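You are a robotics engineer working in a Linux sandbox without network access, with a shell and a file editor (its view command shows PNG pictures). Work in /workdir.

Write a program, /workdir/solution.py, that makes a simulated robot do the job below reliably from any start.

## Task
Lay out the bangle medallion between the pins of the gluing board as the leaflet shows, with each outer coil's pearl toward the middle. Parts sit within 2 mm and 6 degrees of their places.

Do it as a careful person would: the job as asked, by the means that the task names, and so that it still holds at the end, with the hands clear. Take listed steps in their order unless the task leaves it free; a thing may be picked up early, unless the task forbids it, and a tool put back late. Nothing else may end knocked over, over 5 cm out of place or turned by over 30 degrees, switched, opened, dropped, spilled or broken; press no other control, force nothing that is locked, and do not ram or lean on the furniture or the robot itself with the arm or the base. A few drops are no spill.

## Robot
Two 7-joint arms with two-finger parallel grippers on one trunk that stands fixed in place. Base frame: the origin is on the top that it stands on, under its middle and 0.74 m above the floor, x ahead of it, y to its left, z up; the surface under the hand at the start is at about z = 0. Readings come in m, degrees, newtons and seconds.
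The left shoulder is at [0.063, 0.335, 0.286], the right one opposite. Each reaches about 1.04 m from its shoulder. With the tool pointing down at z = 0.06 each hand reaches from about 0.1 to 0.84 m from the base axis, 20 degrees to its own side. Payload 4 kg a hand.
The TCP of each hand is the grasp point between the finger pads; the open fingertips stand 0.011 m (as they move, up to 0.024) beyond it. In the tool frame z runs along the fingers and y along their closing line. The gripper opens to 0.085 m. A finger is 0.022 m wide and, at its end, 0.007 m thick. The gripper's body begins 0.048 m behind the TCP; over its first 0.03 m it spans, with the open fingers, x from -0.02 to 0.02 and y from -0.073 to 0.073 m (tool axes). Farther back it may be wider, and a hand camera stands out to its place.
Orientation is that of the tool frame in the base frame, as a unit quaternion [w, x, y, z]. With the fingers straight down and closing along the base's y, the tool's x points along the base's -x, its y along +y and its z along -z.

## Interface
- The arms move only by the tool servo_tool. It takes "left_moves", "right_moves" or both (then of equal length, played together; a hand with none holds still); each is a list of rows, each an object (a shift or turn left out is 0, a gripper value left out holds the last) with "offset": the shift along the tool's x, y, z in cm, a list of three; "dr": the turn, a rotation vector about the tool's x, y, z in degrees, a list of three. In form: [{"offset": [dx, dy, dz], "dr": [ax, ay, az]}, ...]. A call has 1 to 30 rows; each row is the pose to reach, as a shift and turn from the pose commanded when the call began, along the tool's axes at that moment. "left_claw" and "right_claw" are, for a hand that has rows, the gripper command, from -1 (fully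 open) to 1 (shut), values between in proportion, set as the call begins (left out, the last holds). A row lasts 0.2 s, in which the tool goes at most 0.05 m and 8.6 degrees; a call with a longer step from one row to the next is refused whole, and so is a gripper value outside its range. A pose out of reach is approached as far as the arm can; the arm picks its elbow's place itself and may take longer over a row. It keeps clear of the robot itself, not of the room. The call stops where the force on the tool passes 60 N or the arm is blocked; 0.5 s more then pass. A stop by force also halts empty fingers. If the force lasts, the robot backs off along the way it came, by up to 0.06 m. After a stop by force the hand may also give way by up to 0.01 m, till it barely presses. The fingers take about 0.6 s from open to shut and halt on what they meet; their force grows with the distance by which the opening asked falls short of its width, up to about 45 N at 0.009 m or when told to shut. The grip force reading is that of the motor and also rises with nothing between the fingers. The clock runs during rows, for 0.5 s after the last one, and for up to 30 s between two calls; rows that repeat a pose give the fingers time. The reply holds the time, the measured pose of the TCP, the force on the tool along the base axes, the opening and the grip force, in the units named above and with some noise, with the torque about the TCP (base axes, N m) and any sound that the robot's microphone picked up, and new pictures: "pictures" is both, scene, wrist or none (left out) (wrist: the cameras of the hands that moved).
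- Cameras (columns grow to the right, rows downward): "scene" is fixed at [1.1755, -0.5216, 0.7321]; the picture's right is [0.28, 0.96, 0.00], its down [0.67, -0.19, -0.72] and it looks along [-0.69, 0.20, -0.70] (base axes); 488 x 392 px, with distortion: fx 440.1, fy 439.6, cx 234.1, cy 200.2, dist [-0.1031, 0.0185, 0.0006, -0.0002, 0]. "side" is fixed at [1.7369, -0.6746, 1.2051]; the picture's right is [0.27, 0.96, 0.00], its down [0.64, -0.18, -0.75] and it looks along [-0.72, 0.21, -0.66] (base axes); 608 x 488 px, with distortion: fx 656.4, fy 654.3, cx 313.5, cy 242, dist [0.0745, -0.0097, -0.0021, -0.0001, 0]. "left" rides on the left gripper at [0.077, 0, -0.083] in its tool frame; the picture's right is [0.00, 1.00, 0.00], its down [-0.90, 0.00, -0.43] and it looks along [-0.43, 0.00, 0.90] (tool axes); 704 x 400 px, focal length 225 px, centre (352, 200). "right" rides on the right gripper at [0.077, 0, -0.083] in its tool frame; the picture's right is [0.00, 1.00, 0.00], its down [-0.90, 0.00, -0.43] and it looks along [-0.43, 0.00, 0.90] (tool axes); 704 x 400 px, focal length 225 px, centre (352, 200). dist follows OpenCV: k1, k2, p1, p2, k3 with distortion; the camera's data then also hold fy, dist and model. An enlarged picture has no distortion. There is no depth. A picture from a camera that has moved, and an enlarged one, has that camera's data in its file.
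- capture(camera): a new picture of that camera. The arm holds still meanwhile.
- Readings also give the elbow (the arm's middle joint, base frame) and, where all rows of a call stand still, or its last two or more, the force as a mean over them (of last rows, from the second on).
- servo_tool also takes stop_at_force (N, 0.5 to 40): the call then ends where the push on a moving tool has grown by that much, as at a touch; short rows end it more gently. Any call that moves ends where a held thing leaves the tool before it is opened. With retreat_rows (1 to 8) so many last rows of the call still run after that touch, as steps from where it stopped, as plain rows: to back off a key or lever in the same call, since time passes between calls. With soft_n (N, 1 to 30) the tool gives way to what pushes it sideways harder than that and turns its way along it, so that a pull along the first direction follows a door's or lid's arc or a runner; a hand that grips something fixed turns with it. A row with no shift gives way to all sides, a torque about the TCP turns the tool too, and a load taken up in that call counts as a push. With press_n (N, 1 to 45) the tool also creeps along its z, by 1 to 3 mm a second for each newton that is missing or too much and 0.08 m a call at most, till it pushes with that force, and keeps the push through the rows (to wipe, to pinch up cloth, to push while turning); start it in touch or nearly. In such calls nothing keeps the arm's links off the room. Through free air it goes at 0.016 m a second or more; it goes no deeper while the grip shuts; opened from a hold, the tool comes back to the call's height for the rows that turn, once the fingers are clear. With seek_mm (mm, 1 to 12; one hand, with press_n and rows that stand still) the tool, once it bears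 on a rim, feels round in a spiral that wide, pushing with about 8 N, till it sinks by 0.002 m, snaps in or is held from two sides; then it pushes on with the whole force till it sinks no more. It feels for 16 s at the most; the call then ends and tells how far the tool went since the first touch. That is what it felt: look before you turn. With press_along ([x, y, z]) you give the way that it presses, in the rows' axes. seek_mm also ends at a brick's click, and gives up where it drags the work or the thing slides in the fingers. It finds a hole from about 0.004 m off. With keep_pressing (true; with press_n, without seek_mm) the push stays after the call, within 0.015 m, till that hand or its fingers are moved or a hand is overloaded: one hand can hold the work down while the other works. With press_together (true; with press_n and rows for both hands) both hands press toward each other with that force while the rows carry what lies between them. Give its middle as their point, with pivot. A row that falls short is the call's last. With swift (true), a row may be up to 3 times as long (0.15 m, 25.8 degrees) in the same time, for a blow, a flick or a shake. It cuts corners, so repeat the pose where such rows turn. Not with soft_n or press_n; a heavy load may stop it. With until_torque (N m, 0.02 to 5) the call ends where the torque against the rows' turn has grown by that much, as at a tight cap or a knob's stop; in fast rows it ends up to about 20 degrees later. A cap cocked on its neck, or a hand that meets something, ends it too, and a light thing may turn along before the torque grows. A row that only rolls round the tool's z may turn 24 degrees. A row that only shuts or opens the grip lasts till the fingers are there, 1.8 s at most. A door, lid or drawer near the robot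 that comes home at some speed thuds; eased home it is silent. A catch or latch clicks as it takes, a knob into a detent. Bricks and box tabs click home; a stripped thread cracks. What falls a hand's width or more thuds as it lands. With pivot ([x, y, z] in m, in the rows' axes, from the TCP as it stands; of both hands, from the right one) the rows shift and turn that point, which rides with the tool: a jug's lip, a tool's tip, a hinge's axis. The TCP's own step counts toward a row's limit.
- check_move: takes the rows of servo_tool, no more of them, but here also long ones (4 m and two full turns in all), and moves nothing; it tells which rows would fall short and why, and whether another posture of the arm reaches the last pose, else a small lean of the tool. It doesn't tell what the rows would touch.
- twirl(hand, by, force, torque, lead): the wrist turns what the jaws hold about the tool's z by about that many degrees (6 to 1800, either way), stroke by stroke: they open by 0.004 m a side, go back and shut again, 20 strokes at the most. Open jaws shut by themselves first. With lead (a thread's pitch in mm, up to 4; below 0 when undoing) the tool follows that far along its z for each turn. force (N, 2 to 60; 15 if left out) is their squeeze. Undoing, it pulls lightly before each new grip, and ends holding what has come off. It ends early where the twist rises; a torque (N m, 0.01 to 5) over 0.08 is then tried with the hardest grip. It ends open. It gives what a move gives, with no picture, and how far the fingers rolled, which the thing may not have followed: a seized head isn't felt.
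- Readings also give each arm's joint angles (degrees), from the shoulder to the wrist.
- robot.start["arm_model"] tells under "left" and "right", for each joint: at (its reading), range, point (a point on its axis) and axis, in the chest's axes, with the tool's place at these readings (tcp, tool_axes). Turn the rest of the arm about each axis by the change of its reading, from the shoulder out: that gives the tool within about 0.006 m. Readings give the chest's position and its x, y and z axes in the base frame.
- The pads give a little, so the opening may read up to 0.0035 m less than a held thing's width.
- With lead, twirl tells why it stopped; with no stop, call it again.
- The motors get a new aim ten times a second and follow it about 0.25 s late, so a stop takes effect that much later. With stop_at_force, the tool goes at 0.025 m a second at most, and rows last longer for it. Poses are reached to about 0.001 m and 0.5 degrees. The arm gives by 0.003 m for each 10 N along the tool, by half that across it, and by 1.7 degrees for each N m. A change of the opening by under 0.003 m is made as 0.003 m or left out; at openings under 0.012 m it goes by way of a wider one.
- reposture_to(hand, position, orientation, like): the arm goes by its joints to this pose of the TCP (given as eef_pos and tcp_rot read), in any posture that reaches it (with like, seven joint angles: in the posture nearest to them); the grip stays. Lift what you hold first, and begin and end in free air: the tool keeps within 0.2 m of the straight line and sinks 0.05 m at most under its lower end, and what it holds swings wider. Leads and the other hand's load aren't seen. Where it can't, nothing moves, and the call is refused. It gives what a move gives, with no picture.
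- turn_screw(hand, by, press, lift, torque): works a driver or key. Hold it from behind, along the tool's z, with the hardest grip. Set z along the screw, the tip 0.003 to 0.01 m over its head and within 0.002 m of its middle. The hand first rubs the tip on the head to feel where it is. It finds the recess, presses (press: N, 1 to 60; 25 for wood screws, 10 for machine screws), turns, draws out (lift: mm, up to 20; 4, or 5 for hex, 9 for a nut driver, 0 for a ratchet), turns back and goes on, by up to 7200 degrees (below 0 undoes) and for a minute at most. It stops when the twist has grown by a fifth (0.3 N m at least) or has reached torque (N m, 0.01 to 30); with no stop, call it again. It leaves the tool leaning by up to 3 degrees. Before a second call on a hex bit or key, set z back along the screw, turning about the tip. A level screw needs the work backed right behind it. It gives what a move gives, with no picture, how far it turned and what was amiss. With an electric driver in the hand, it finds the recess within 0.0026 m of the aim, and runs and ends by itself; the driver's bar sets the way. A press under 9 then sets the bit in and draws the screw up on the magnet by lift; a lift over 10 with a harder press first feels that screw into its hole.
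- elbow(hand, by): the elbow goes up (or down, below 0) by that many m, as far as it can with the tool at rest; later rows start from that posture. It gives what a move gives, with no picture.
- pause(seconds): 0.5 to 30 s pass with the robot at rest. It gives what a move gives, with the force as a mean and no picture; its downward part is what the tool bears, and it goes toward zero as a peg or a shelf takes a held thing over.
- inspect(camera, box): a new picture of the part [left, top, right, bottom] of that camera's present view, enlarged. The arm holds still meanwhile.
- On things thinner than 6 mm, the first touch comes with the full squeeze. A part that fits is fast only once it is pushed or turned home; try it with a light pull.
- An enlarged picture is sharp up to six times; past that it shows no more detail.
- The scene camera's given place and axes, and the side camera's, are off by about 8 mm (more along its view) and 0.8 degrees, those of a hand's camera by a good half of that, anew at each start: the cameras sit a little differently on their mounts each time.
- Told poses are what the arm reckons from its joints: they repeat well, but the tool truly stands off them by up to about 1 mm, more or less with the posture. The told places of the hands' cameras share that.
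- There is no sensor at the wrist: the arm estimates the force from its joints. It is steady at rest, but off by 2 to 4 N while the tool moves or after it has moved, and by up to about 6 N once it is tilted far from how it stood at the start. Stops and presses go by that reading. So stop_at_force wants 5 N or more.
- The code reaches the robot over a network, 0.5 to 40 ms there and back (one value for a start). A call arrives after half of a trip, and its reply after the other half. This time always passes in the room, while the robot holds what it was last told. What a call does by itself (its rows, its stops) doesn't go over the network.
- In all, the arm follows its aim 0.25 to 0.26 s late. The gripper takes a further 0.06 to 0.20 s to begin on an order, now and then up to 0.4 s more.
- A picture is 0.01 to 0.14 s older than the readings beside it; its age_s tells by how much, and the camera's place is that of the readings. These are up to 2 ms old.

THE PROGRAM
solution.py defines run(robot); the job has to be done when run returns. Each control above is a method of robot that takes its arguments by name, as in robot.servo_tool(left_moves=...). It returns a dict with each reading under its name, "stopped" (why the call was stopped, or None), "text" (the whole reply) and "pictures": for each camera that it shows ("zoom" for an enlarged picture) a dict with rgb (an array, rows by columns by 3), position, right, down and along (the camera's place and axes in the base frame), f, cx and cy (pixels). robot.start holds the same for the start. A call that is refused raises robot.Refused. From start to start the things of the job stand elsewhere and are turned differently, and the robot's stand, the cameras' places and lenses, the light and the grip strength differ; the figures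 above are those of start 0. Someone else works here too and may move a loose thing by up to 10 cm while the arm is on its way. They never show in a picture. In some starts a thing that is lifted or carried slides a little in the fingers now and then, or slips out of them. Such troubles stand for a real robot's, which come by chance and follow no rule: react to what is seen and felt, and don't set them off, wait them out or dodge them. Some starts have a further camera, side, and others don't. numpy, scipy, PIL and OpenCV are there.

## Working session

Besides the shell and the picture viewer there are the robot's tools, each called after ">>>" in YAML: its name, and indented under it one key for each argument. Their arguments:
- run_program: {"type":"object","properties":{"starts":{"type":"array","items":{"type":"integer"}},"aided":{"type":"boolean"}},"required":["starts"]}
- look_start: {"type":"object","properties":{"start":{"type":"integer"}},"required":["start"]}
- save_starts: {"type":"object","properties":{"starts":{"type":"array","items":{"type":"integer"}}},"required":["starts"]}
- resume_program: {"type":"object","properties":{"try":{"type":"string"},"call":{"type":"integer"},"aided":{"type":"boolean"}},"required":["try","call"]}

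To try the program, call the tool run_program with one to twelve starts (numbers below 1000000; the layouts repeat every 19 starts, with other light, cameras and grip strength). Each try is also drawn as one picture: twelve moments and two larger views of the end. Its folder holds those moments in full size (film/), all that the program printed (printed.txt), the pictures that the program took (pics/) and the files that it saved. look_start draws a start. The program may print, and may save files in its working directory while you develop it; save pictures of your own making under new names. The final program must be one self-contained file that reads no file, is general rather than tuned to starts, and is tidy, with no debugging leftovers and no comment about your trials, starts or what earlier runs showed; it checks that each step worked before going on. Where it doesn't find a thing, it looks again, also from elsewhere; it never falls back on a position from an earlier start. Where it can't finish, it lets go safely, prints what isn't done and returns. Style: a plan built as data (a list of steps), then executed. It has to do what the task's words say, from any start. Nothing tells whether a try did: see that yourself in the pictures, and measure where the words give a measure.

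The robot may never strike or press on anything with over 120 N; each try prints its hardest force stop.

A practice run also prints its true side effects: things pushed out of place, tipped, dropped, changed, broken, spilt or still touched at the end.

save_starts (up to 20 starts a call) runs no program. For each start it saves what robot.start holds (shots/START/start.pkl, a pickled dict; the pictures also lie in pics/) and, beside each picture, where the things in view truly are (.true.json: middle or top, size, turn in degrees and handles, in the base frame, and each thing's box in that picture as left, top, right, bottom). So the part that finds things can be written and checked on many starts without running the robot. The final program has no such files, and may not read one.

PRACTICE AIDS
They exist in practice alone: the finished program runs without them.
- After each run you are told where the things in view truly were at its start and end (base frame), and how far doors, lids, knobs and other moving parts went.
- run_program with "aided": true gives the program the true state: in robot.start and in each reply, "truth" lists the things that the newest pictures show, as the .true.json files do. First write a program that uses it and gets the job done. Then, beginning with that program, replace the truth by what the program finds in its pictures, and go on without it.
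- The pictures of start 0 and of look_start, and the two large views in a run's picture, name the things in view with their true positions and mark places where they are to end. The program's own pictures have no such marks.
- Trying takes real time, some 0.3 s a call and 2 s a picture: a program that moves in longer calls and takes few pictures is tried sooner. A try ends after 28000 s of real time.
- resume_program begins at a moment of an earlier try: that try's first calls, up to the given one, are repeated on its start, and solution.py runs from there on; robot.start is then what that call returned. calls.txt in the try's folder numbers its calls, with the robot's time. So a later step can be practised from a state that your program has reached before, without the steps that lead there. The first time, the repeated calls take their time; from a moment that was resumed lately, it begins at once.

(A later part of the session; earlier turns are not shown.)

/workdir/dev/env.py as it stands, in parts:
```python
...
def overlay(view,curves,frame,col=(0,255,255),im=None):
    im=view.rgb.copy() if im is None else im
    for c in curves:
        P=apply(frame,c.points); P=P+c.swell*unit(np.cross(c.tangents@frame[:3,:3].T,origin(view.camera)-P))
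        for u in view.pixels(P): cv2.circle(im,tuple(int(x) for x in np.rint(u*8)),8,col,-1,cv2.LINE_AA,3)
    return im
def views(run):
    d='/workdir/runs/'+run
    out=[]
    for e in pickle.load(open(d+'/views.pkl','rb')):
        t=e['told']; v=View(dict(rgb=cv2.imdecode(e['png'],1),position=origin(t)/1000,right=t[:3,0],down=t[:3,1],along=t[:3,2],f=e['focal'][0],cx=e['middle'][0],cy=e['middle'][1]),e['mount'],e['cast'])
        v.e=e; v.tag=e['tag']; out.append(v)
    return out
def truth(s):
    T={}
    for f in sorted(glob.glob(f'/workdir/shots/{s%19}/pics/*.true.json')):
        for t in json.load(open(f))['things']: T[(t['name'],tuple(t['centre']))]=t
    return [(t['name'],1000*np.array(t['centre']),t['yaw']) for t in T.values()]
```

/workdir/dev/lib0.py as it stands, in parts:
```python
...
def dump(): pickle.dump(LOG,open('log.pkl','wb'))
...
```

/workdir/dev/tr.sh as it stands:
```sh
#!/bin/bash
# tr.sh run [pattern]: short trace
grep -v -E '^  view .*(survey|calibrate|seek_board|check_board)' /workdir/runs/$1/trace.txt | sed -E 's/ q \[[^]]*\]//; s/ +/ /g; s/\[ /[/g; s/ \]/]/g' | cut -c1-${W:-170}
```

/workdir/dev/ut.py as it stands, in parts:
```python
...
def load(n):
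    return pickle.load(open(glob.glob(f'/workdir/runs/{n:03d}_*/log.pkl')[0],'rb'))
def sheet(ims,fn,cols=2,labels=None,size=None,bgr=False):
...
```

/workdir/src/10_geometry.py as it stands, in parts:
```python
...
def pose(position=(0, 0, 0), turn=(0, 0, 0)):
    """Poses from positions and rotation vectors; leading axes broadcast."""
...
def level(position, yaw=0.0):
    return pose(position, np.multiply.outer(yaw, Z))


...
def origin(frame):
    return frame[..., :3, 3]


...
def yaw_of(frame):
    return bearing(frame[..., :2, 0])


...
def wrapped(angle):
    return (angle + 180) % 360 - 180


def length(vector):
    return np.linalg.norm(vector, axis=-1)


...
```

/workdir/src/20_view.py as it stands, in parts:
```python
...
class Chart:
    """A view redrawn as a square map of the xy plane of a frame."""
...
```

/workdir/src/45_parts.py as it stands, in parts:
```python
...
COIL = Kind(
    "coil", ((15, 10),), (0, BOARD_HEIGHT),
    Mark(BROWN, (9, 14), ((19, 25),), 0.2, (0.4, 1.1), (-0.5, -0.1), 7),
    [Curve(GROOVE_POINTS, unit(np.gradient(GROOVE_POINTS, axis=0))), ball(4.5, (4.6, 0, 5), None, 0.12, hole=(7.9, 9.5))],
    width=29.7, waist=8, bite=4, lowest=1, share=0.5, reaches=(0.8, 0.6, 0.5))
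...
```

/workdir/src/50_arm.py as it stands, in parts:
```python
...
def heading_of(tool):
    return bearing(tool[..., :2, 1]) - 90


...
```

```bash
cd /workdir && W=200 dev/tr.sh 011_start1 | sed -n '1,400p' | awk '/== coil 6/,0' | head -120; ls runs/011_start1 | head; cat dev/ut.py
```

```text
== coil 6
 view 67 look_down_at t258 p[628.4 -610.3 81.] h-140 tw246 lean0 wr642 F [-0.3 2.1 -0.1] op 85.3/0
 locate coil [67] at [682.57 -565. 0.87] yaw -114.8 lean 3.9 moved [0.94 0.9 0.87] -114.8 share 0.98
 locate coil [67] at [681.23 -562.72 18.89] yaw 117.4 lean 16.2 moved [-1.89 1.69 0.89] 117.4 share 0.56
 grip p[682.8 -564.5 28.8] h-150 tw230 lean0 wr667 held [-0.4 0.3 27.9] cpu 0.6
 view 68 pick t260 p[683.2 -564.1 72.1] h-150 tw230 lean0 wr672 F [-0.8 0.1 1.2] op 42.4/0
 locate coil [68] at [682.83 -564.56 -0.11] yaw -111.7 lean 1.2 moved [0.26 0.44 -0.98] 3.2 share 0.90
 locate coil [67, 68] at [682.75 -564.82 -0.51] yaw -114.9 lean 1.6 moved [-0.08 -0.26 -0.4] -3.2 share 0.92
 lower True err [-0.16 0.12 0.08] F [-0.8 0.3 1.4] 
 view 69 check_hold t265 p[682.8 -564.2 27.4] h-150 tw230 lean0 wr670 F [-0.8 0.2 1.5] op 28.3/17
 locate coil [69] at [681.27 -563.68 -0.98] yaw -114.8 lean 1.2 moved [-1.48 1.14 -0.48] 0.1 share 0.87
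 held [-0.95 -1. 28.4]
 board [496.71 -449.16 17.8] -134.89
 view 71 check_hold t270 p[497.3 -401.3 75.4] h-125 tw244 lean1 wr454 F [-1.1 1.5 0.6] op 28.3/16
 locate coil [71] at [496.29 -401.42 47.29] yaw -88.9 lean 0.9 moved [0.25 -0.22 0.29] 0.7 share 0.86
 held [-0.98 -0.66 28.1]
 lower True err [0.56 0.08 0.06] F [0.7 0.6 0.] 
 view 72 check_hold t280 p[498.1 -400.3 56.1] h-126 tw243 lean2 wr452 F [0.7 0.6 0.] op 28.3/17
 locate coil [72] at [497.62 -399.46 28.25] yaw -89.7 lean 0.6 moved [0.54 0.44 0.25] 0.3 share 0.85
 held [-0.3 -0.5 27.86]
 lower True err [-0.75 -0.06 -0.37] F [-1.2 2.1 2.6] 
 view 73 check_hold t284 p[496.3 -400.7 55.6] h-126 tw243 lean2 wr448 F [-1.2 2.1 2.6] op 28.3/17
 locate coil [73] at [496.14 -399.91 27.68] yaw -89.4 lean 0.7 moved [0.15 0.04 -0.06] 0.1 share 0.86
 held [-0.18 -0.4 27.93]
 view 74 verify t287 p[497.1 -400.6 73.4] h-127 tw243 lean1 wr452 F [0.3 0.8 -0.5] op 35.3/0
 locate coil [74] at [496.4 -399.57 17.6] yaw -90.6 lean 1.0 moved [-0.21 0.49 -0.2] -0.7 share 0.93
 seated coil 6 True [-0.49 -0.21 -0.2 0.05 -0.96 -0.73]
 seated coil 6 True [-0.49 -0.21 -0.2 0.05 -0.96 -0.73]
== coil 7
 view 75 look_down_at t289 p[689.5 -507.9 80.4] h-130 tw246 lean0 wr664 F [-0.3 0.6 -0.6] op 85.3/0
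 locate coil [75] at [735.51 -454.72 0.01] yaw 129.6 lean 1.4 moved [-0.11 1.43 0.01] 129.6 share 0.98
 locate coil [75] at [737.58 -453.23 17.86] yaw 4.0 lean 17.0 moved [1.96 2.92 -0.14] 4.0 share 0.54
 grip p[735.7 -454.8 28.] h-105 tw265 lean0 wr690 held [0. -0.2 27.9] cpu 0.5
 view 76 pick t291 p[735.1 -456. 72.6] h-105 tw265 lean0 wr695 F [0. -0.2 1.2] op 42.8/0
 locate coil [76] at [735.56 -456.27 0.15] yaw 129.7 lean 0.4 moved [0.05 -1.55 0.14] 0.1 share 0.96
 locate coil [75, 76] at [735.42 -456.84 -0.63] yaw 128.8 lean 1.0 moved [-0.14 -0.57 -0.78] -0.9 share 0.56
 lower True err [0.8 -1.29 0.48] F [-0.1 -0.4 -0.3] 
 view 77 check_hold t299 p[736.3 -458.2 27.7] h-105 tw265 lean0 wr691 F [-0.1 -0.4 -0.3] op 30.0/17
 locate coil [77] at [737.12 -456.82 -0.46] yaw 128.7 lean 1.8 moved [1.7 0.02 0.17] -0.1 share 0.90
 held [1.7 0.42 28.15]
 board [497.19 -449.46 18.17] -134.95
 view 79 check_hold t306 p[463.1 -411.7 76.5] h82 tw91 lean2 wr423 F [-0.3 0.5 1.1] op 30.0/17
 locate coil [79] at [462.57 -411.88 48.49] yaw -35.6 lean 0.3 moved [0.15 2.2 0.08] 9.5 share 0.88
 held [-0.5 0.59 28.01]
 lower True err [0.05 0.66 -0.2] F [-0.2 0.8 0.1] 
 view 80 check_hold t313 p[463.1 -413.9 56.2] h72 tw81 lean2 wr421 F [-0.2 0.8 0.1] op 30.0/17
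 locate coil [80] at [462.17 -414.36 28.17] yaw -43.1 lean 0.6 moved [-0.26 -0.24 -0.02] 2.3 share 0.82
 held [-0.19 0.77 28.04]
 lower True err [-0.42 0.92 -0.14] F [-1.3 0.4 0.] 
 view 81 check_hold t317 p[462.7 -413.5 56.1] h70 tw80 lean2 wr418 F [-1.3 0.4 0.] op 30.0/16
 locate coil [81] at [462.08 -413.81 27.81] yaw -45.5 lean 0.3 moved [0.05 0.01 -0.26] -0.4 share 0.85
 held [-0.22 0.73 28.29]
 lower True err [0.11 -0.24 -0.32] F [-0.1 0.3 1.5] 
 view 82 check_hold t320 p[463.3 -414.7 56.] h70 tw80 lean1 wr422 F [-0.1 0.3 1.5] op 30.0/16
 locate coil [82] at [462.52 -414.26 27.94] yaw -44.8 lean 0.4 moved [0.07 0.64 0.22] 0.2 share 0.84
 held [-0.84 0.88 28.05]
 view 83 verify t323 p[462.9 -414.4 73.6] h70 tw80 lean1 wr424 F [-2. 1. 0.6] op 35.3/0
 locate coil [83] at [462.55 -415.49 18.54] yaw -55.2 lean 2.2 moved [0.1 -0.71 0.37] -10.3 share 0.96
 seated coil 7 False [0.58 -0.43 0.37 0.96 -1.96 -10.28]
 view 84 look_down_at t325 p[462.4 -346.2 99.7] h90 tw92 lean0 wr421 F [0.1 -0.9 -0.2] op 85.3/0
 locate coil [83, 84] at [462.61 -415.42 18.45] yaw -57.0 lean 2.7 moved [0.17 -0.65 0.28] -12.0 share 0.97
 seated coil 7 False [0.58 -0.34 0.28 1.1 -2.49 -12.]
== coil 7
 view 85 look_down_at t328 p[462.3 -346.6 99.6] h90 tw91 lean0 wr423 F [-0.7 -1.1 1.3] op 85.3/0
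 locate coil [85] NONE
 locate coil [85] NONE
 locate coil [85] NONE
 locate coil [85] at [495.75 -399.77 18.6] yaw -89.6 lean 1.7 moved [2.64 3.15 0.6] -89.6 share 0.98
survey cpu 8.6 [('coil', 562, -559, 0), ('coil', 460, -419, 18), ('bangle', 215, -377, 16), ('bangle', 282, -307, 16), ('bangle', 348, -234, 16), ('pearl', 468, -291, 12), ('hanging ring', 388, -317, 
 view 94 look_down_at t353 p[459.5 -352.1 99.5] h90 tw92 lean0 wr420 F [-0.7 0.5 1.3] op 85.3/0
 locate coil [94] NONE
 locate coil [94] NONE
 locate coil [94] NONE
 locate coil [94] at [496.29 -399.84 18.68] yaw -90.1 lean 1.8 moved [-2.9 3.12 0.68] -90.1 share 0.98
 view 95 look_down_at t355 p[575.3 -492.8 82.3] h80 tw97 lean0 wr552 F [-1. -0.3 -0.2] op 85.3/0
 locate coil [95] at [566.26 -560.3 0.3] yaw 45.5 lean 1.6 moved [0.07 0.65 0.3] 45.5 share 0.98
 locate coil [95] NONE
 locate coil [95] NONE
 grip p[566.1 -560.4 28.2] h-180 tw204 lean0 wr558 held [0.2 -0.1 27.9] cpu 0.7
 view 96 pick t359 p[565.2 -559.4 72.4] h180 tw204 lean0 wr562 F [-0.2 1.2 1.1] op 42.4/0
 locate coil [96] at [565.78 -561.21 0.44] yaw 45.1 lean 0.4 moved [-0.48 -0.91 0.14] -0.3 share 0.95
 locate coil [95, 96] at [566.12 -561.14 0.9] yaw 46.1 lean 0.2 moved [0.34 0.07 0.46] 1.0 share 0.56
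 lower True err [0.16 -0.03 -0.54] F [-1. 0.2 -0.4] 
 view 97 check_hold t365 p[566.4 -561.4 28.9] h-180 tw204 lean0 wr558 F [-0.7 -1. 0.1] op 29.6/17
 locate coil [97] at [565.5 -560.71 -0.49] yaw 45.4 lean 1.4 moved [-0.62 0.43 -1.39] -0.8 share 0.94
 held [-0.9 -0.81 29.39]
 board [496.89 -449.6 17.79] -134.77
 view 99 check_hold t370 p[461.7 -415.1 77.3] h90 tw100 lean2 wr427 F [-1.4 -0.3 0.6] op 29.6/17
 locate coil [99] at [461.23 -413.5 47.4] yaw -39.8 lean 0.5 moved [-0.82 1.32 -0.49] 4.9 share 0.88
 held [-2.23 0. 29.87]
 lower True err [0.1 0. 0.42] F [-1.4 -0.8 7.7] 
 view 100 check_hold t375 p[462.5 -416.4 56.7] h85 tw95 lean2 wr425 F [-1.4 -0.8 7.7] op 29.6/18
 locate coil [100] at [462.11 -414.96 27.25] yaw -50.5 lean 0.7 moved [0.05 0.2 0.47] -5.6 share 0.96
 held [-2.42 -0.02 29.39]
 lower True err [0.22 0.17 0.56] F [0.3 0. 4.1] 
 view 101 check_hold t382 p[462.9 -415.9 56.9] h91 tw100 lean3 wr423 F [0.3 0. 4.1] op 29.6/16
 locate coil [101] at [462.47 -415. 27.31] yaw -44.3 lean 1.1 moved [0.12 -0.22 -0.13] 0.3 share 0.96
 held [-2.2 -0.14 29.52]
 view 102 verify t385 p[462.8 -416.9 73.9] h91 tw100 lean3 wr427 F [-1.2 -0.5 -0.6] op 34.9/0
 locate coil [102] at [460.88 -412.35 21.01] yaw -27.6 lean 3.8 moved [-1.15 2.67 3.22] 17.2 share 0.54
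 seated coil 7 False [-2.7 1.09 3.22 -2.64 2.73 17.26]
 view 103 look_down_at t387 p[449.6 -347.3 98.8] h100 tw102 lean0 wr411 F [0.9 0. 0.4] op 85.3/0
 locate coil [102, 103] NONE
 seated coil 7 False None
== coil 7
survey cpu 8.8 [('coil', 187, -392, 0), ('coil', 481, -37, 0), ('bangle', 216, -377, 16), ('bangle', 282, -306, 16), ('bangle', 348, -235, 16), ('pearl', 469, -291, 12), ('hanging ring', 388, -317, 0)
 view 112 look_down_at t414 p[186.7 -389.8 178.6] h110 tw153 lean20 wr291 F [1.2 0.8 -0.7] op 85.3/0
 view 113 look_down_at t418 p[413.5 -48.4 83.1] h-170 tw151 lean0 wr470 F [-2.1 -0.1 0.9] op 85.3/0
survey cpu 8.6 [('coil', 187, -392, 0), ('coil', 478, -36, 0), ('bangle', 214, -377, 16), ('bangle', 282, -307, 16), ('bangle', 348, -235, 16), ('pearl', 469, -291, 12), ('hanging ring', 388, -317, 0)
 view 122 look_down_at t443 p[185. -389.4 177.] h110 tw154 lean20 wr289 F [1.7 1. 1.3] op 85.3/0
 view 123 look_down_at t447 p[412.1 -49.4 80.9] h-170 tw151 lean0 wr467 F [-0.1 -1.5 0.4] op 85.3/0
calls.txt
film
film.png
pics
printed.txt
solution.py
trace.txt
views.pkl
import pickle,cv2,numpy as np,glob,json
def load(n):
    return pickle.load(open(glob.glob(f'/workdir/runs/{n:03d}_*/log.pkl')[0],'rb'))
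def sheet(ims,fn,cols=2,labels=None,size=None,bgr=False):
    ims=[np.ascontiguousarray(i if bgr or i.ndim==2 else i[...,::-1]) for i in ims]
    ims=[cv2.cvtColor(i,cv2.COLOR_GRAY2BGR) if i.ndim==2 else i for i in ims]
    size=size or ims[0].shape[1::-1]
    ims=[cv2.resize(i,size,interpolation=cv2.INTER_AREA) if i.shape[1::-1]!=tuple(size) else i.copy() for i in ims]
    if labels:
        for i,l in zip(ims,labels): cv2.putText(i,str(l),(4,16),0,0.5,(255,0,0),1,cv2.LINE_AA)
    while len(ims)%cols: ims.append(np.zeros_like(ims[0]))
    cv2.imwrite('/workdir/dev/'+fn,np.vstack([np.hstack(ims[k:k+cols]) for k in range(0,len(ims),cols)]))
def camKR(c):
    return np.array([[c['f'],0,c['cx']],[0,c.get('fy',c['f']),c['cy']],[0,0,1.]]),np.array([c['right'],c['down'],c['along']],float),np.array(c['position'],float)
def ortho(c,centre,yaw,half,res,z):
    K,R,p=camKR(c); a=np.radians(yaw); u=np.array([np.cos(a),np.sin(a),0]); v=np.array([np.sin(a),-np.cos(a),0])
    o=np.array([centre[0],centre[1],z])-u*half[0]-v*half[1]
    H=K@R@np.c_[u*res,v*res,o-p]
    return cv2.warpPerspective(c['rgb'],H,(int(2*half[0]/res),int(2*half[1]/res)),flags=cv2.INTER_LINEAR|cv2.WARP_INVERSE_MAP)
from scipy.spatial.transform import Rotation as Rot
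H1=np.r_[np.array([-2.96,-0.93,6.70])*1e-3,np.radians([-0.139,0.117,0.813])]
def corr(p,h=H1):
    K,R,c=camKR(p);R2=Rot.from_rotvec(h[3:]).as_matrix().T@R
    return {**p,'position':c+R.T@h[:3],'right':R2[0],'down':R2[1],'along':R2[2]}
np.set_printoptions(precision=2,suppress=True,linewidth=160)
```

View /workdir/dev/leaflet.png

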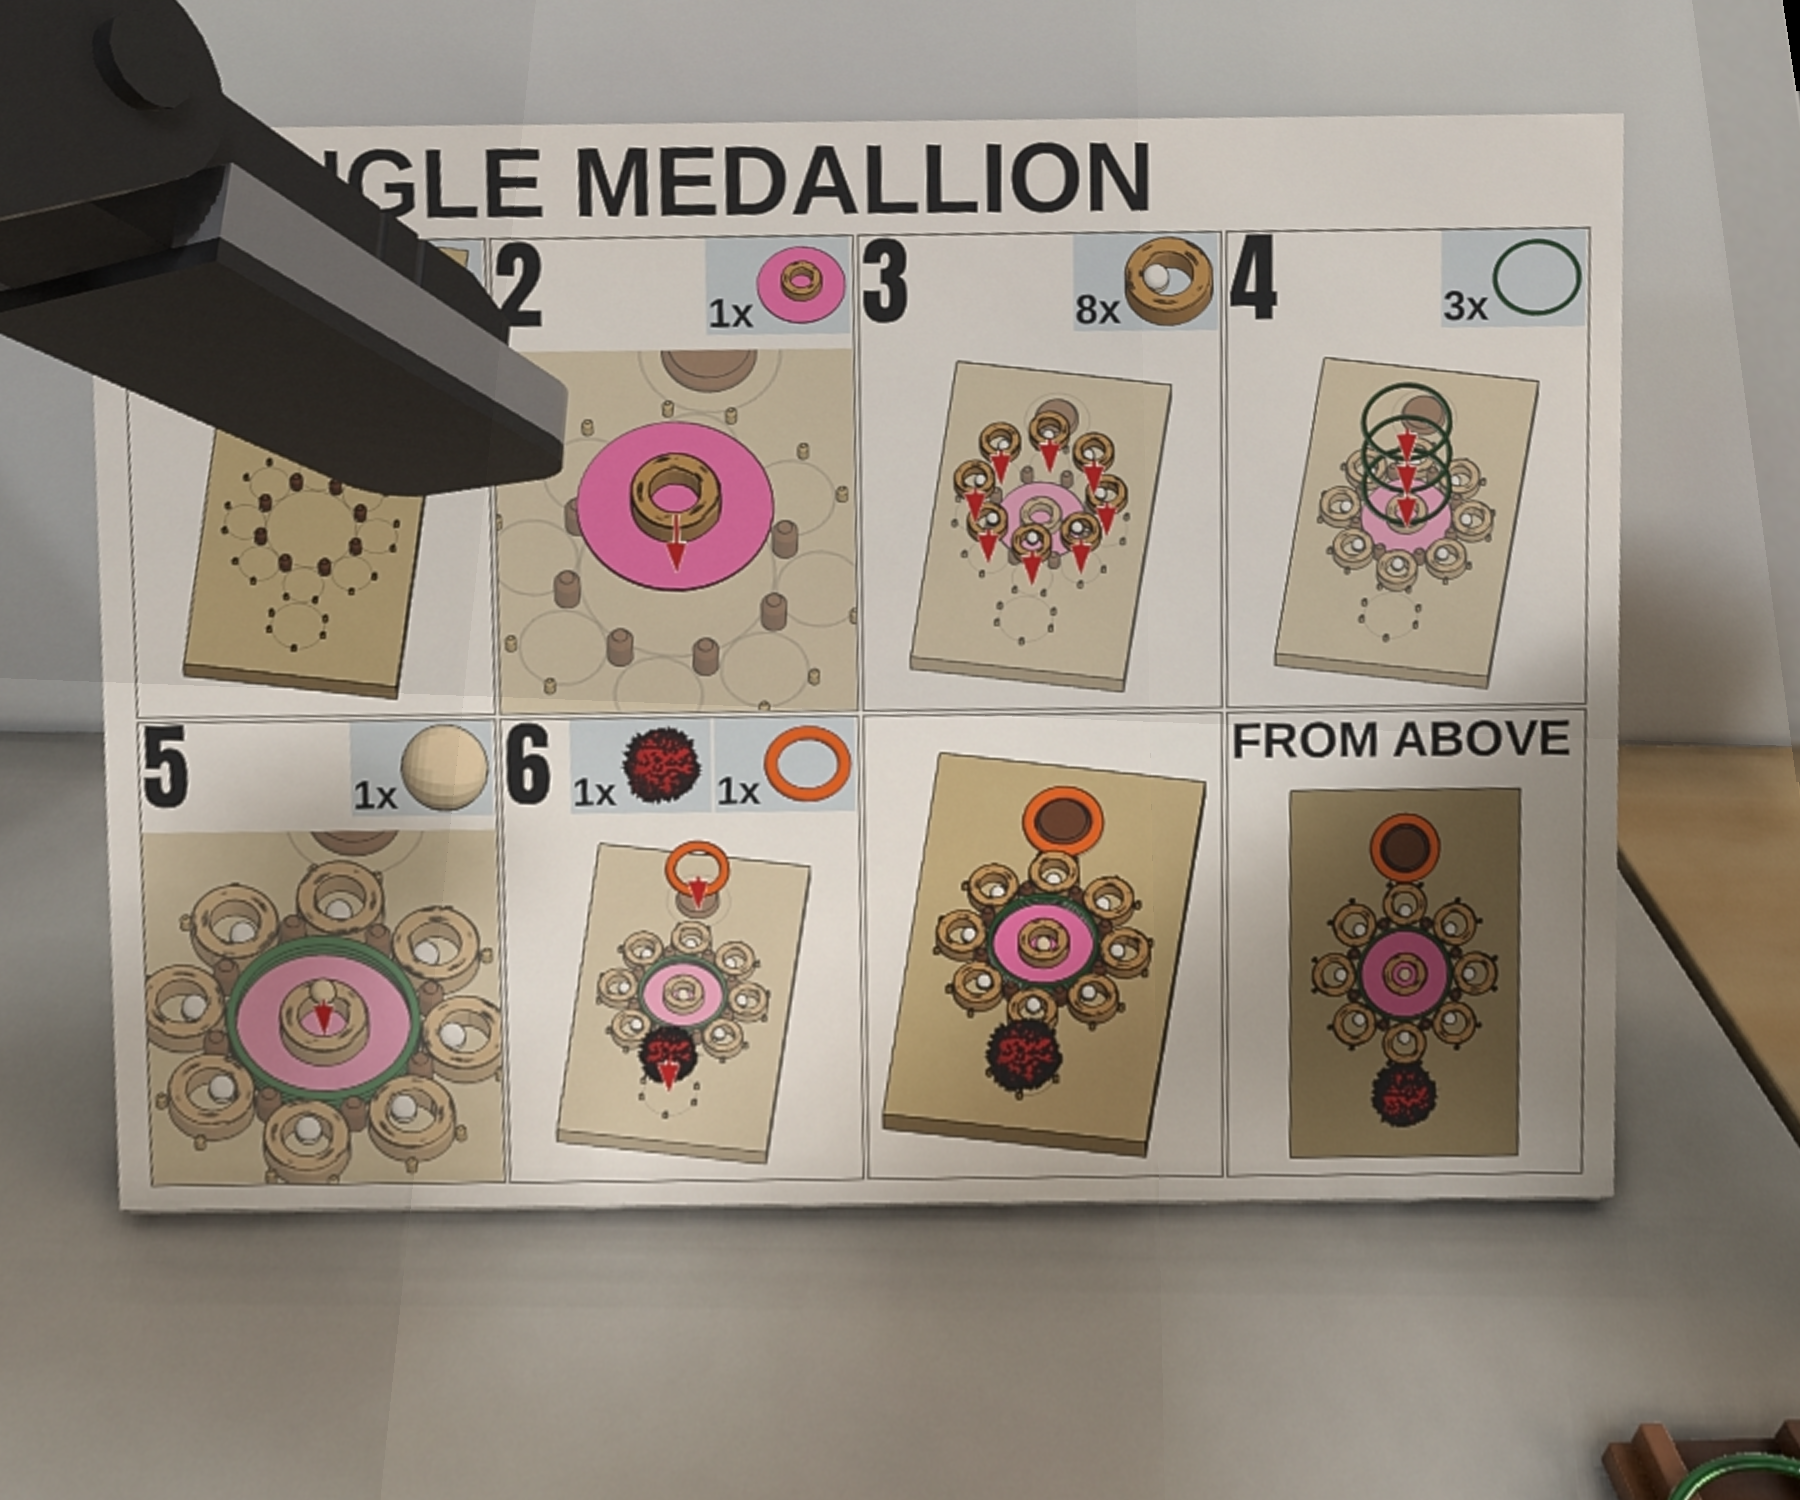

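```bash
cd /workdir/dev && cat > t7.py <<'E'
from env import *
V=views('011_start1')
ims=[];lab=[]
for i in (77,79,82,83):
    v=V[i]; f=v.e['fits'][0]
    ims+= [v.rgb, overlay(v,COIL.curves,f['frame'])]; lab+=[i,i]
sheet(ims,'a.png',2,lab)
E
python t7.py
```

```text
(no output)
```

View /workdir/dev/a.png

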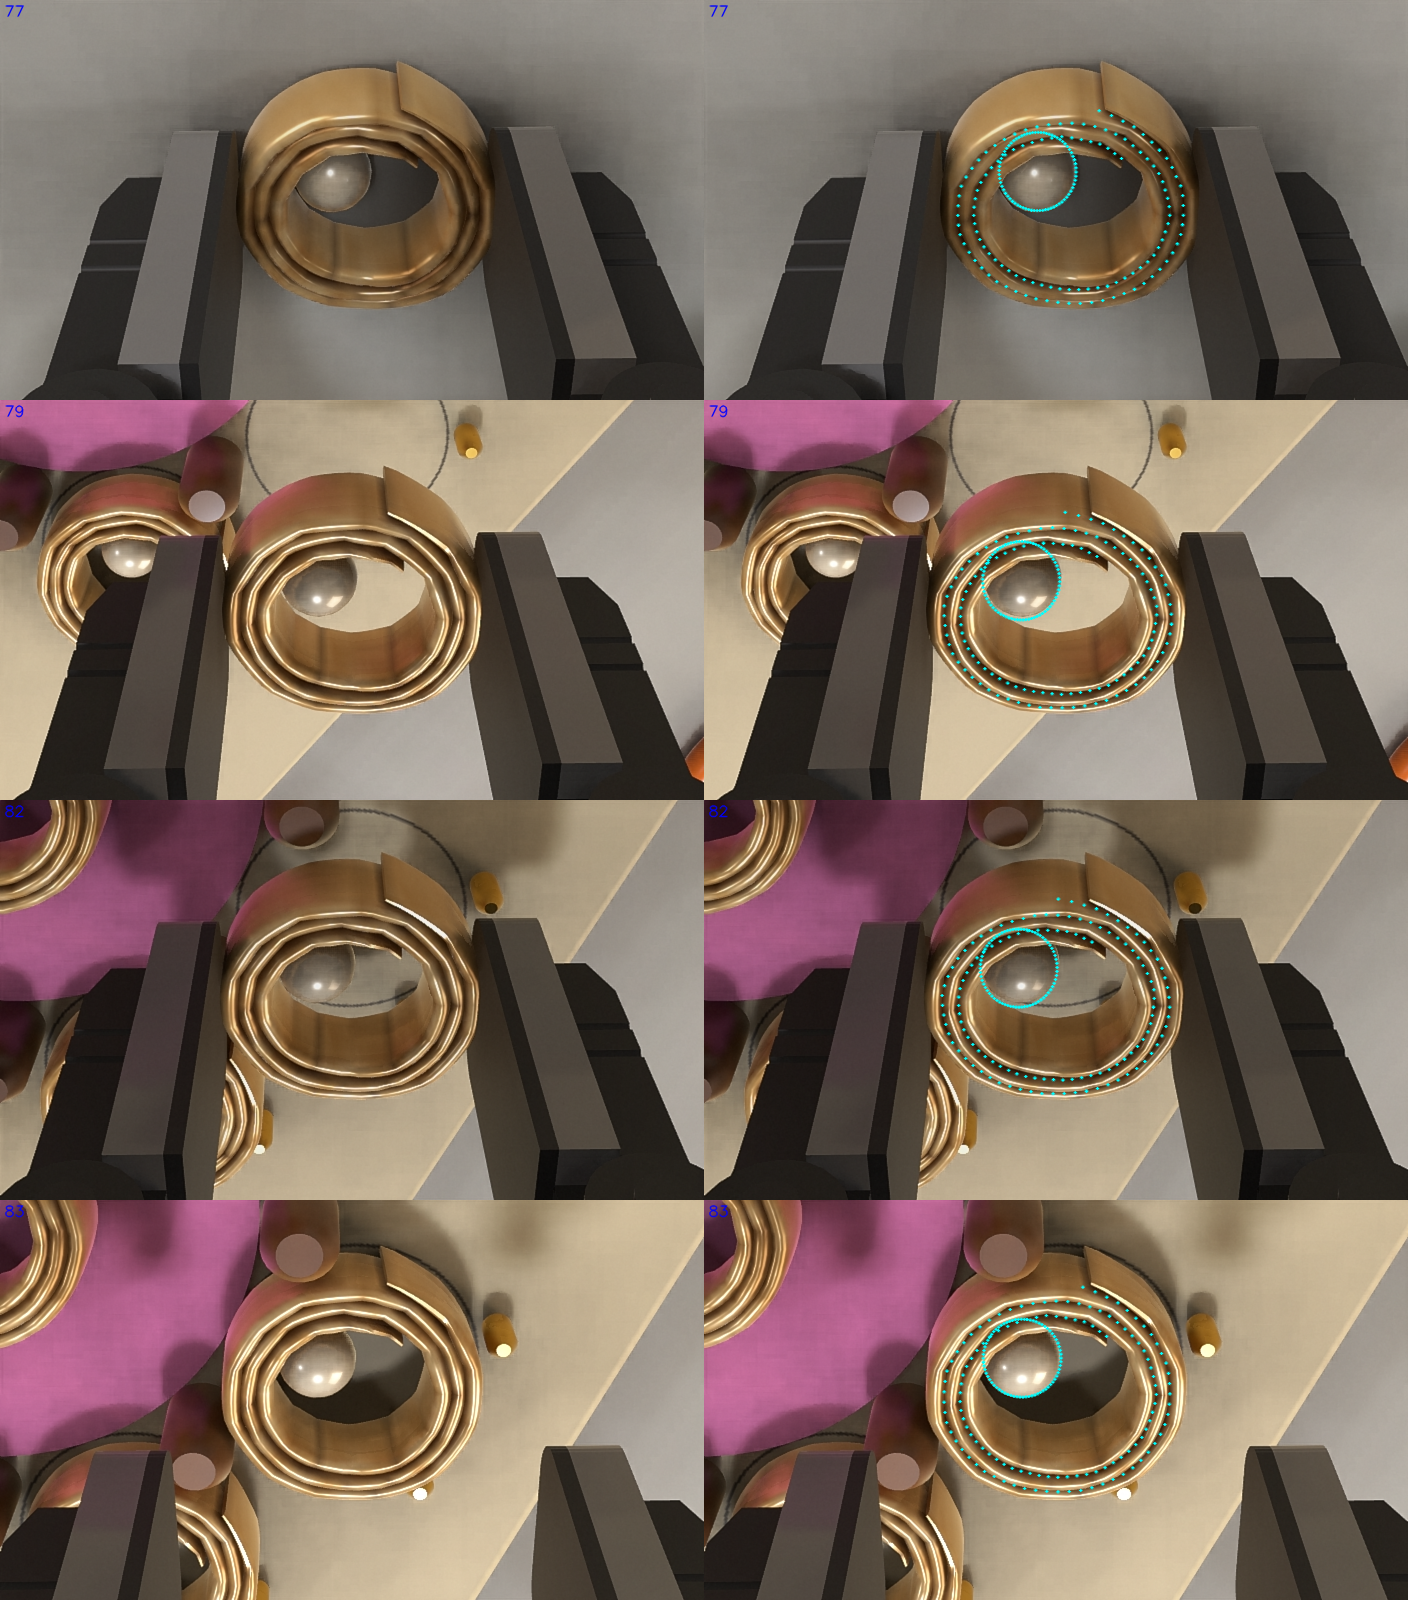

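```bash
cd /workdir/dev && python - <<'E'
import json,glob
f=sorted(glob.glob('/workdir/shots/1/pics/*.true.json'))
print(f)
d=json.load(open(f[-1])); print(d.keys()); 
for t in d['things'][:20]: print(t)
E
cat > t8.py <<'E'
from env import *
V=views('011_start1')
acc=[];ims=[]
for i,v in enumerate(V):
    for f in v.e['fits']:
        if f['kind']=='coil' and f['frame'] is not None and len(f['views'])==1 and f['share']>0.95 and v.tag=='look_down_at':
            fr=level(origin(f['frame']),yaw_of(f['frame']))
            c=Chart(v,fr@pose(9.8*Z),18,0.05); acc.append(c.logs); ims.append((np.exp(c.logs)-10).clip(0,255).astype(np.uint8))
print(len(acc))
m=(np.exp(np.mean(acc,0))-10).clip(0,255).astype(np.uint8)
sheet([m]+ims[:3],'a.png',2)
E
python t8.py
```

```text
['/workdir/shots/1/pics/000_left.true.json', '/workdir/shots/1/pics/000_right.true.json', '/workdir/shots/1/pics/000_scene.true.json', '/workdir/shots/1/pics/000_side.true.json']
dict_keys(['time_s', 'things'])
{'name': 'pink centre piece', 'centre': [0.471, -0.198, 0.006], 'size': [0.067, 0.067, 0.011], 'yaw': -44.0, 'tilt': 0, 'foot_top_z': [0.0, 0.011], 'box': [349, 265, 375, 279]}
{'name': 'pearl coil', 'centre': [0.626, -0.338, 0.005], 'size': [0.03, 0.029, 0.01], 'yaw': -53.0, 'tilt': 0, 'foot_top_z': [0.0, 0.01], 'box': [334, 309, 346, 319]}
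{'name': 'pearl coil', 'centre': [0.658, -0.469, 0.005], 'size': [0.03, 0.029, 0.01], 'yaw': 154.0, 'tilt': 0, 'foot_top_z': [0.0, 0.01], 'box': [287, 329, 300, 341]}
{'name': 'pearl coil', 'centre': [0.626, -0.521, 0.005], 'size': [0.03, 0.029, 0.01], 'yaw': -130.0, 'tilt': 0, 'foot_top_z': [0.0, 0.01], 'box': [260, 328, 274, 339]}
{'name': 'pearl coil', 'centre': [0.735, -0.457, 0.005], 'size': [0.03, 0.029, 0.01], 'yaw': -51.0, 'tilt': 0, 'foot_top_z': [0.0, 0.01], 'box': [305, 348, 319, 360]}
{'name': 'pearl coil', 'centre': [0.564, -0.565, 0.005], 'size': [0.03, 0.029, 0.01], 'yaw': 78.0, 'tilt': 0, 'foot_top_z': [0.0, 0.01], 'box': [234, 317, 247, 328]}
{'name': 'pearl coil', 'centre': [0.624, -0.606, 0.005], 'size': [0.03, 0.029, 0.01], 'yaw': -108.0, 'tilt': 0, 'foot_top_z': [0.0, 0.01], 'box': [224, 336, 238, 347]}
{'name': 'pearl coil', 'centre': [0.518, -0.627, 0.005], 'size': [0.03, 0.029, 0.01], 'yaw': 147.0, 'tilt': 0, 'foot_top_z': [0.0, 0.01], 'box': [202, 312, 215, 323]}
{'name': 'pearl coil', 'centre': [0.682, -0.566, 0.005], 'size': [0.03, 0.029, 0.01], 'yaw': 64.0, 'tilt': 0, 'foot_top_z': [0.0, 0.01], 'box': [250, 346, 264, 358]}
{'name': 'thin bangle', 'centre': [0.347, -0.234, 0.018], 'size': [0.067, 0.067, 0.003], 'yaw': 138.0, 'tilt': 0, 'foot_top_z': [0.016, 0.019], 'box': [318, 241, 342, 253]}
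{'name': 'thin bangle', 'centre': [0.281, -0.306, 0.018], 'size': [0.067, 0.067, 0.003], 'yaw': 138.0, 'tilt': 0, 'foot_top_z': [0.016, 0.019], 'box': [285, 235, 309, 248]}
{'name': 'thin bangle', 'centre': [0.215, -0.379, 0.018], 'size': [0.067, 0.067, 0.003], 'yaw': 138.0, 'tilt': 0, 'foot_top_z': [0.016, 0.019], 'box': [253, 230, 277, 242]}
{'name': 'hanging ring', 'centre': [0.387, -0.317, 0.004], 'size': [0.048, 0.047, 0.007], 'yaw': 105.0, 'tilt': 0, 'foot_top_z': [0.0, 0.007], 'box': [300, 259, 318, 270]}
{'name': 'tight pompom', 'centre': [0.304, -0.405, 0.017], 'size': [0.04, 0.038, 0.034], 'yaw': -93.0, 'tilt': 0, 'foot_top_z': [0.0, 0.034], 'box': [259, 244, 276, 261]}
{'name': 'medallion leaflet', 'centre': [0.223, -0.666, 0.133], 'size': [0.42, 0.193, 0.265], 'yaw': 137.0, 'tilt': 0, 'foot_top_z': [0.0, 0.265], 'box': [80, 149, 231, 313]}
{'name': 'gluing board', 'centre': [0.497, -0.451, 0.016], 'size': [0.16, 0.26, 0.031], 'yaw': 135.0, 'tilt': 0, 'foot_top_z': [0.0, 0.031], 'box': [214, 266, 336, 328]}
11
```

View /workdir/dev/a.png

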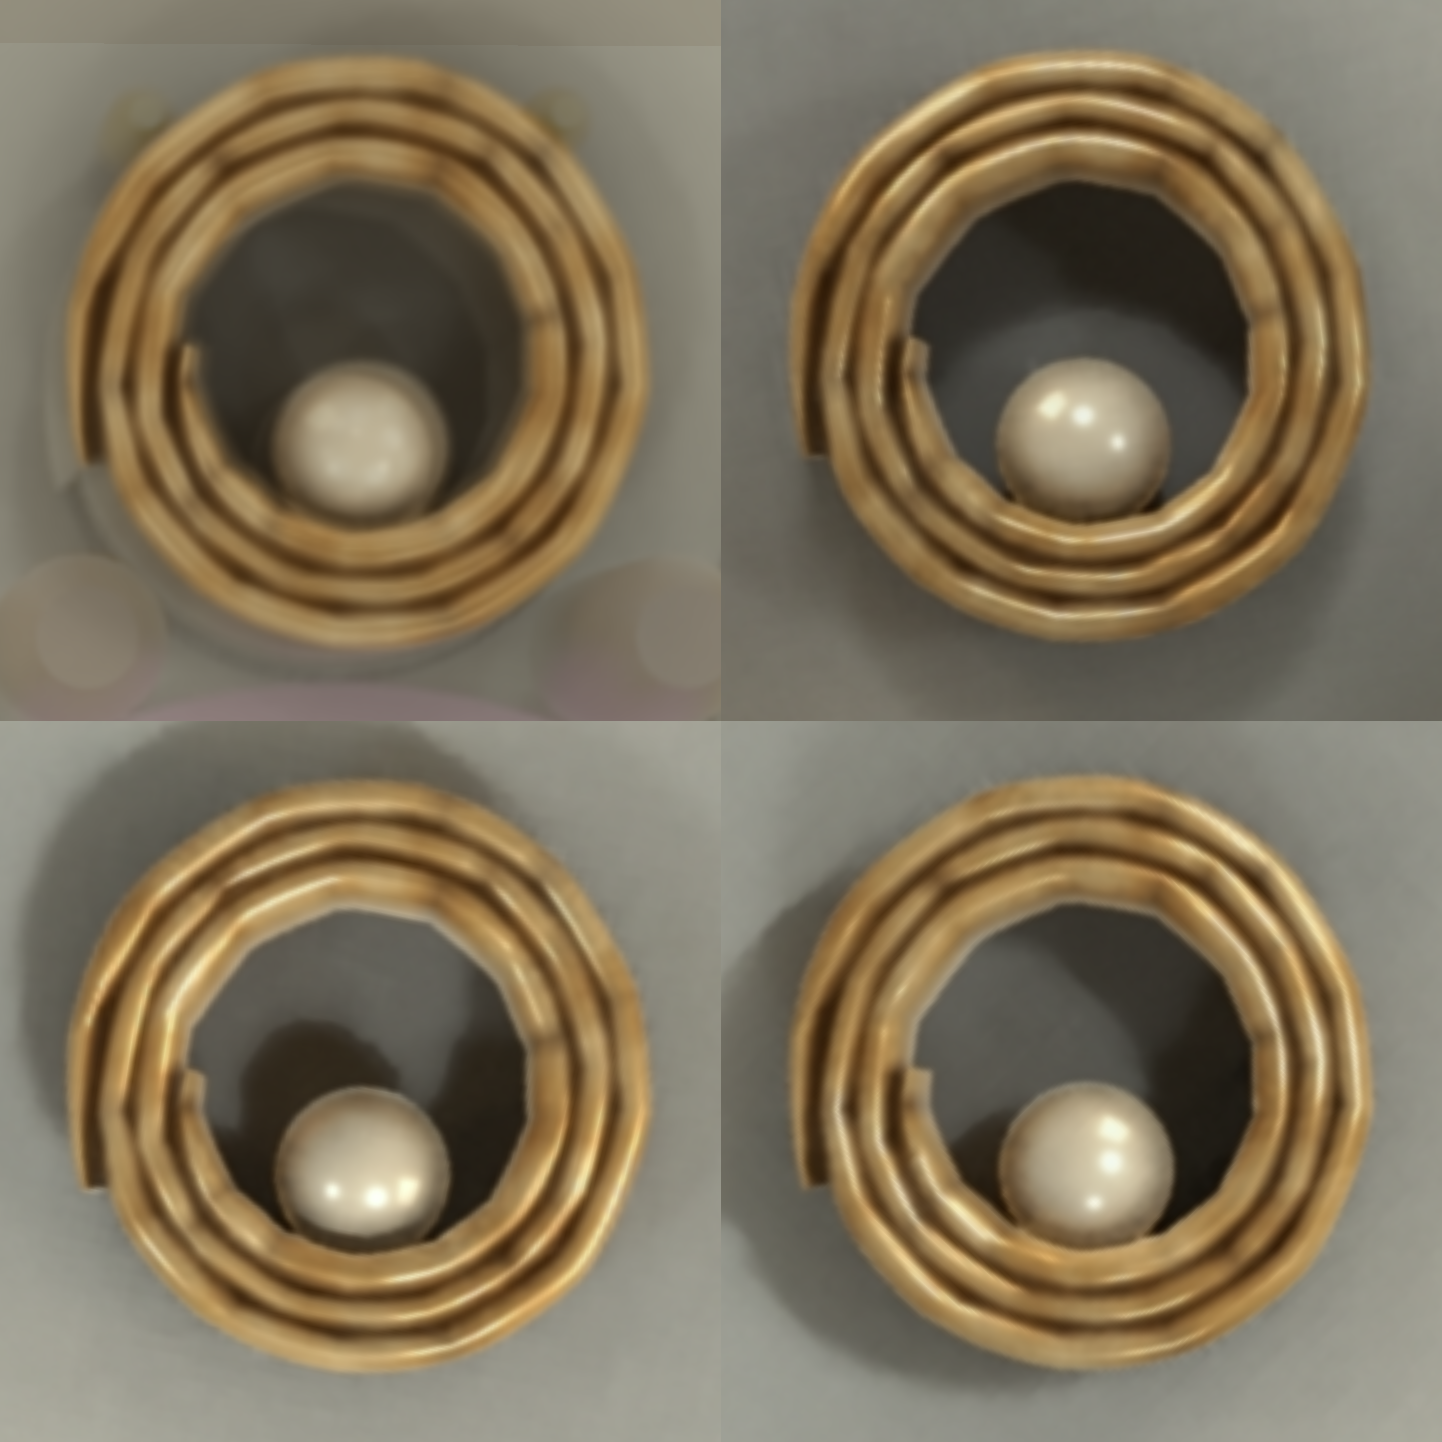

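```bash
cd /workdir/dev && cat > t9.py <<'E'
from env import *
V=views('011_start1')
T=[t for t in truth(1) if t[0]=='pearl coil']
D=[];yaw=None
for i,v in enumerate(V[:99]):
    fs=[f for f in v.e['fits'] if f['kind']=='coil' and f['frame'] is not None and (len(f['views'])==1) and f['share']>0.75]
    if not fs: continue
    f=max(fs,key=lambda f:f['share']); fr=f['frame']
    if v.tag=='look_down_at':
        t=min(T,key=lambda t:length(t[1][:2]-origin(fr)[:2]))
        ok=length(t[1][:2]-origin(fr)[:2])<3
        yaw=t[2]+180 if ok else yaw_of(fr); rel=None
        print()
        print(i,v.e['step'],ok,(origin(fr)-t[1]+[0,0,5]).round(1),end=' ')
    elif v.tag=='check_hold':
        if rel is None: rel=yaw-heading_of(v.e['tool'])
        yaw=rel+heading_of(v.e['tool'])
    print(v.tag[0],'%.1f'%wrapped(yaw_of(fr)-yaw),end=' | ')
    D.append((i,v.tag,level(origin(fr),yaw)))
pickle.dump(D,open('coil011.pkl','wb'))
ims=[];lab=[]
for i,tag,fr in D:
    c=Chart(V[i],fr@pose(9.8*Z),17,0.2); ims.append((np.exp(c.logs)-10).clip(0,255).astype(np.uint8)); lab.append(f'{i}{tag[0]}')
    cv2.line(ims[-1],(0,108),(30,108),(0,255,255)); 
sheet(ims,'a.png',10,lab)
E
python t9.py
```

```text
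22 coil 1 True [0.5 1.5 0.5] l 1.7 | p -0.1 | c 3.0 | c 0.3 | c 2.0 | c 1.9 | v 1.3 | 
30 coil 2 True [ 0.5  1.5 -0. ] l 0.6 | p -0.4 | 
33 coil 2 True [0.2 1.8 0.5] l 0.6 | p -0.4 | c 1.1 | c 2.3 | c 2.8 | c 2.8 | c 4.1 | v 3.0 | 
42 coil 3 True [0.7 2.4 0.5] l 1.5 | p 0.8 | c 1.1 | c -1.2 | c 1.6 | c 0.5 | c 1.4 | v 2.8 | 
51 coil 4 True [-0.4  0.7 -0.2] l 1.1 | p 1.3 | c -1.4 | c 1.7 | c 0.5 | c 0.6 | v -0.6 | 
59 coil 5 True [-0.   1.6 -0.3] l 1.7 | p 1.9 | c 0.8 | c 1.4 | c 2.1 | c 2.7 | v 2.4 | 
67 coil 6 True [0.6 1.  0.9] l 1.2 | p 4.3 | c 1.2 | c 1.8 | c 2.1 | c 2.2 | v 1.0 | 
75 coil 7 True [0.5 2.3 0. ] l 0.6 | p 0.7 | c -0.3 | c 9.2 | c 11.4 | c 11.0 | c 11.2 | v 0.8 | 
85 coil 7 False [-130.2  -61.8   18.6] l 0.0 | 
94 coil 7 False [-129.7  -61.8   18.7] l 0.0 | 
95 coil 7 False [2.3 4.7 0.3] l 0.0 | p -0.3 | c -0.1 | 
```

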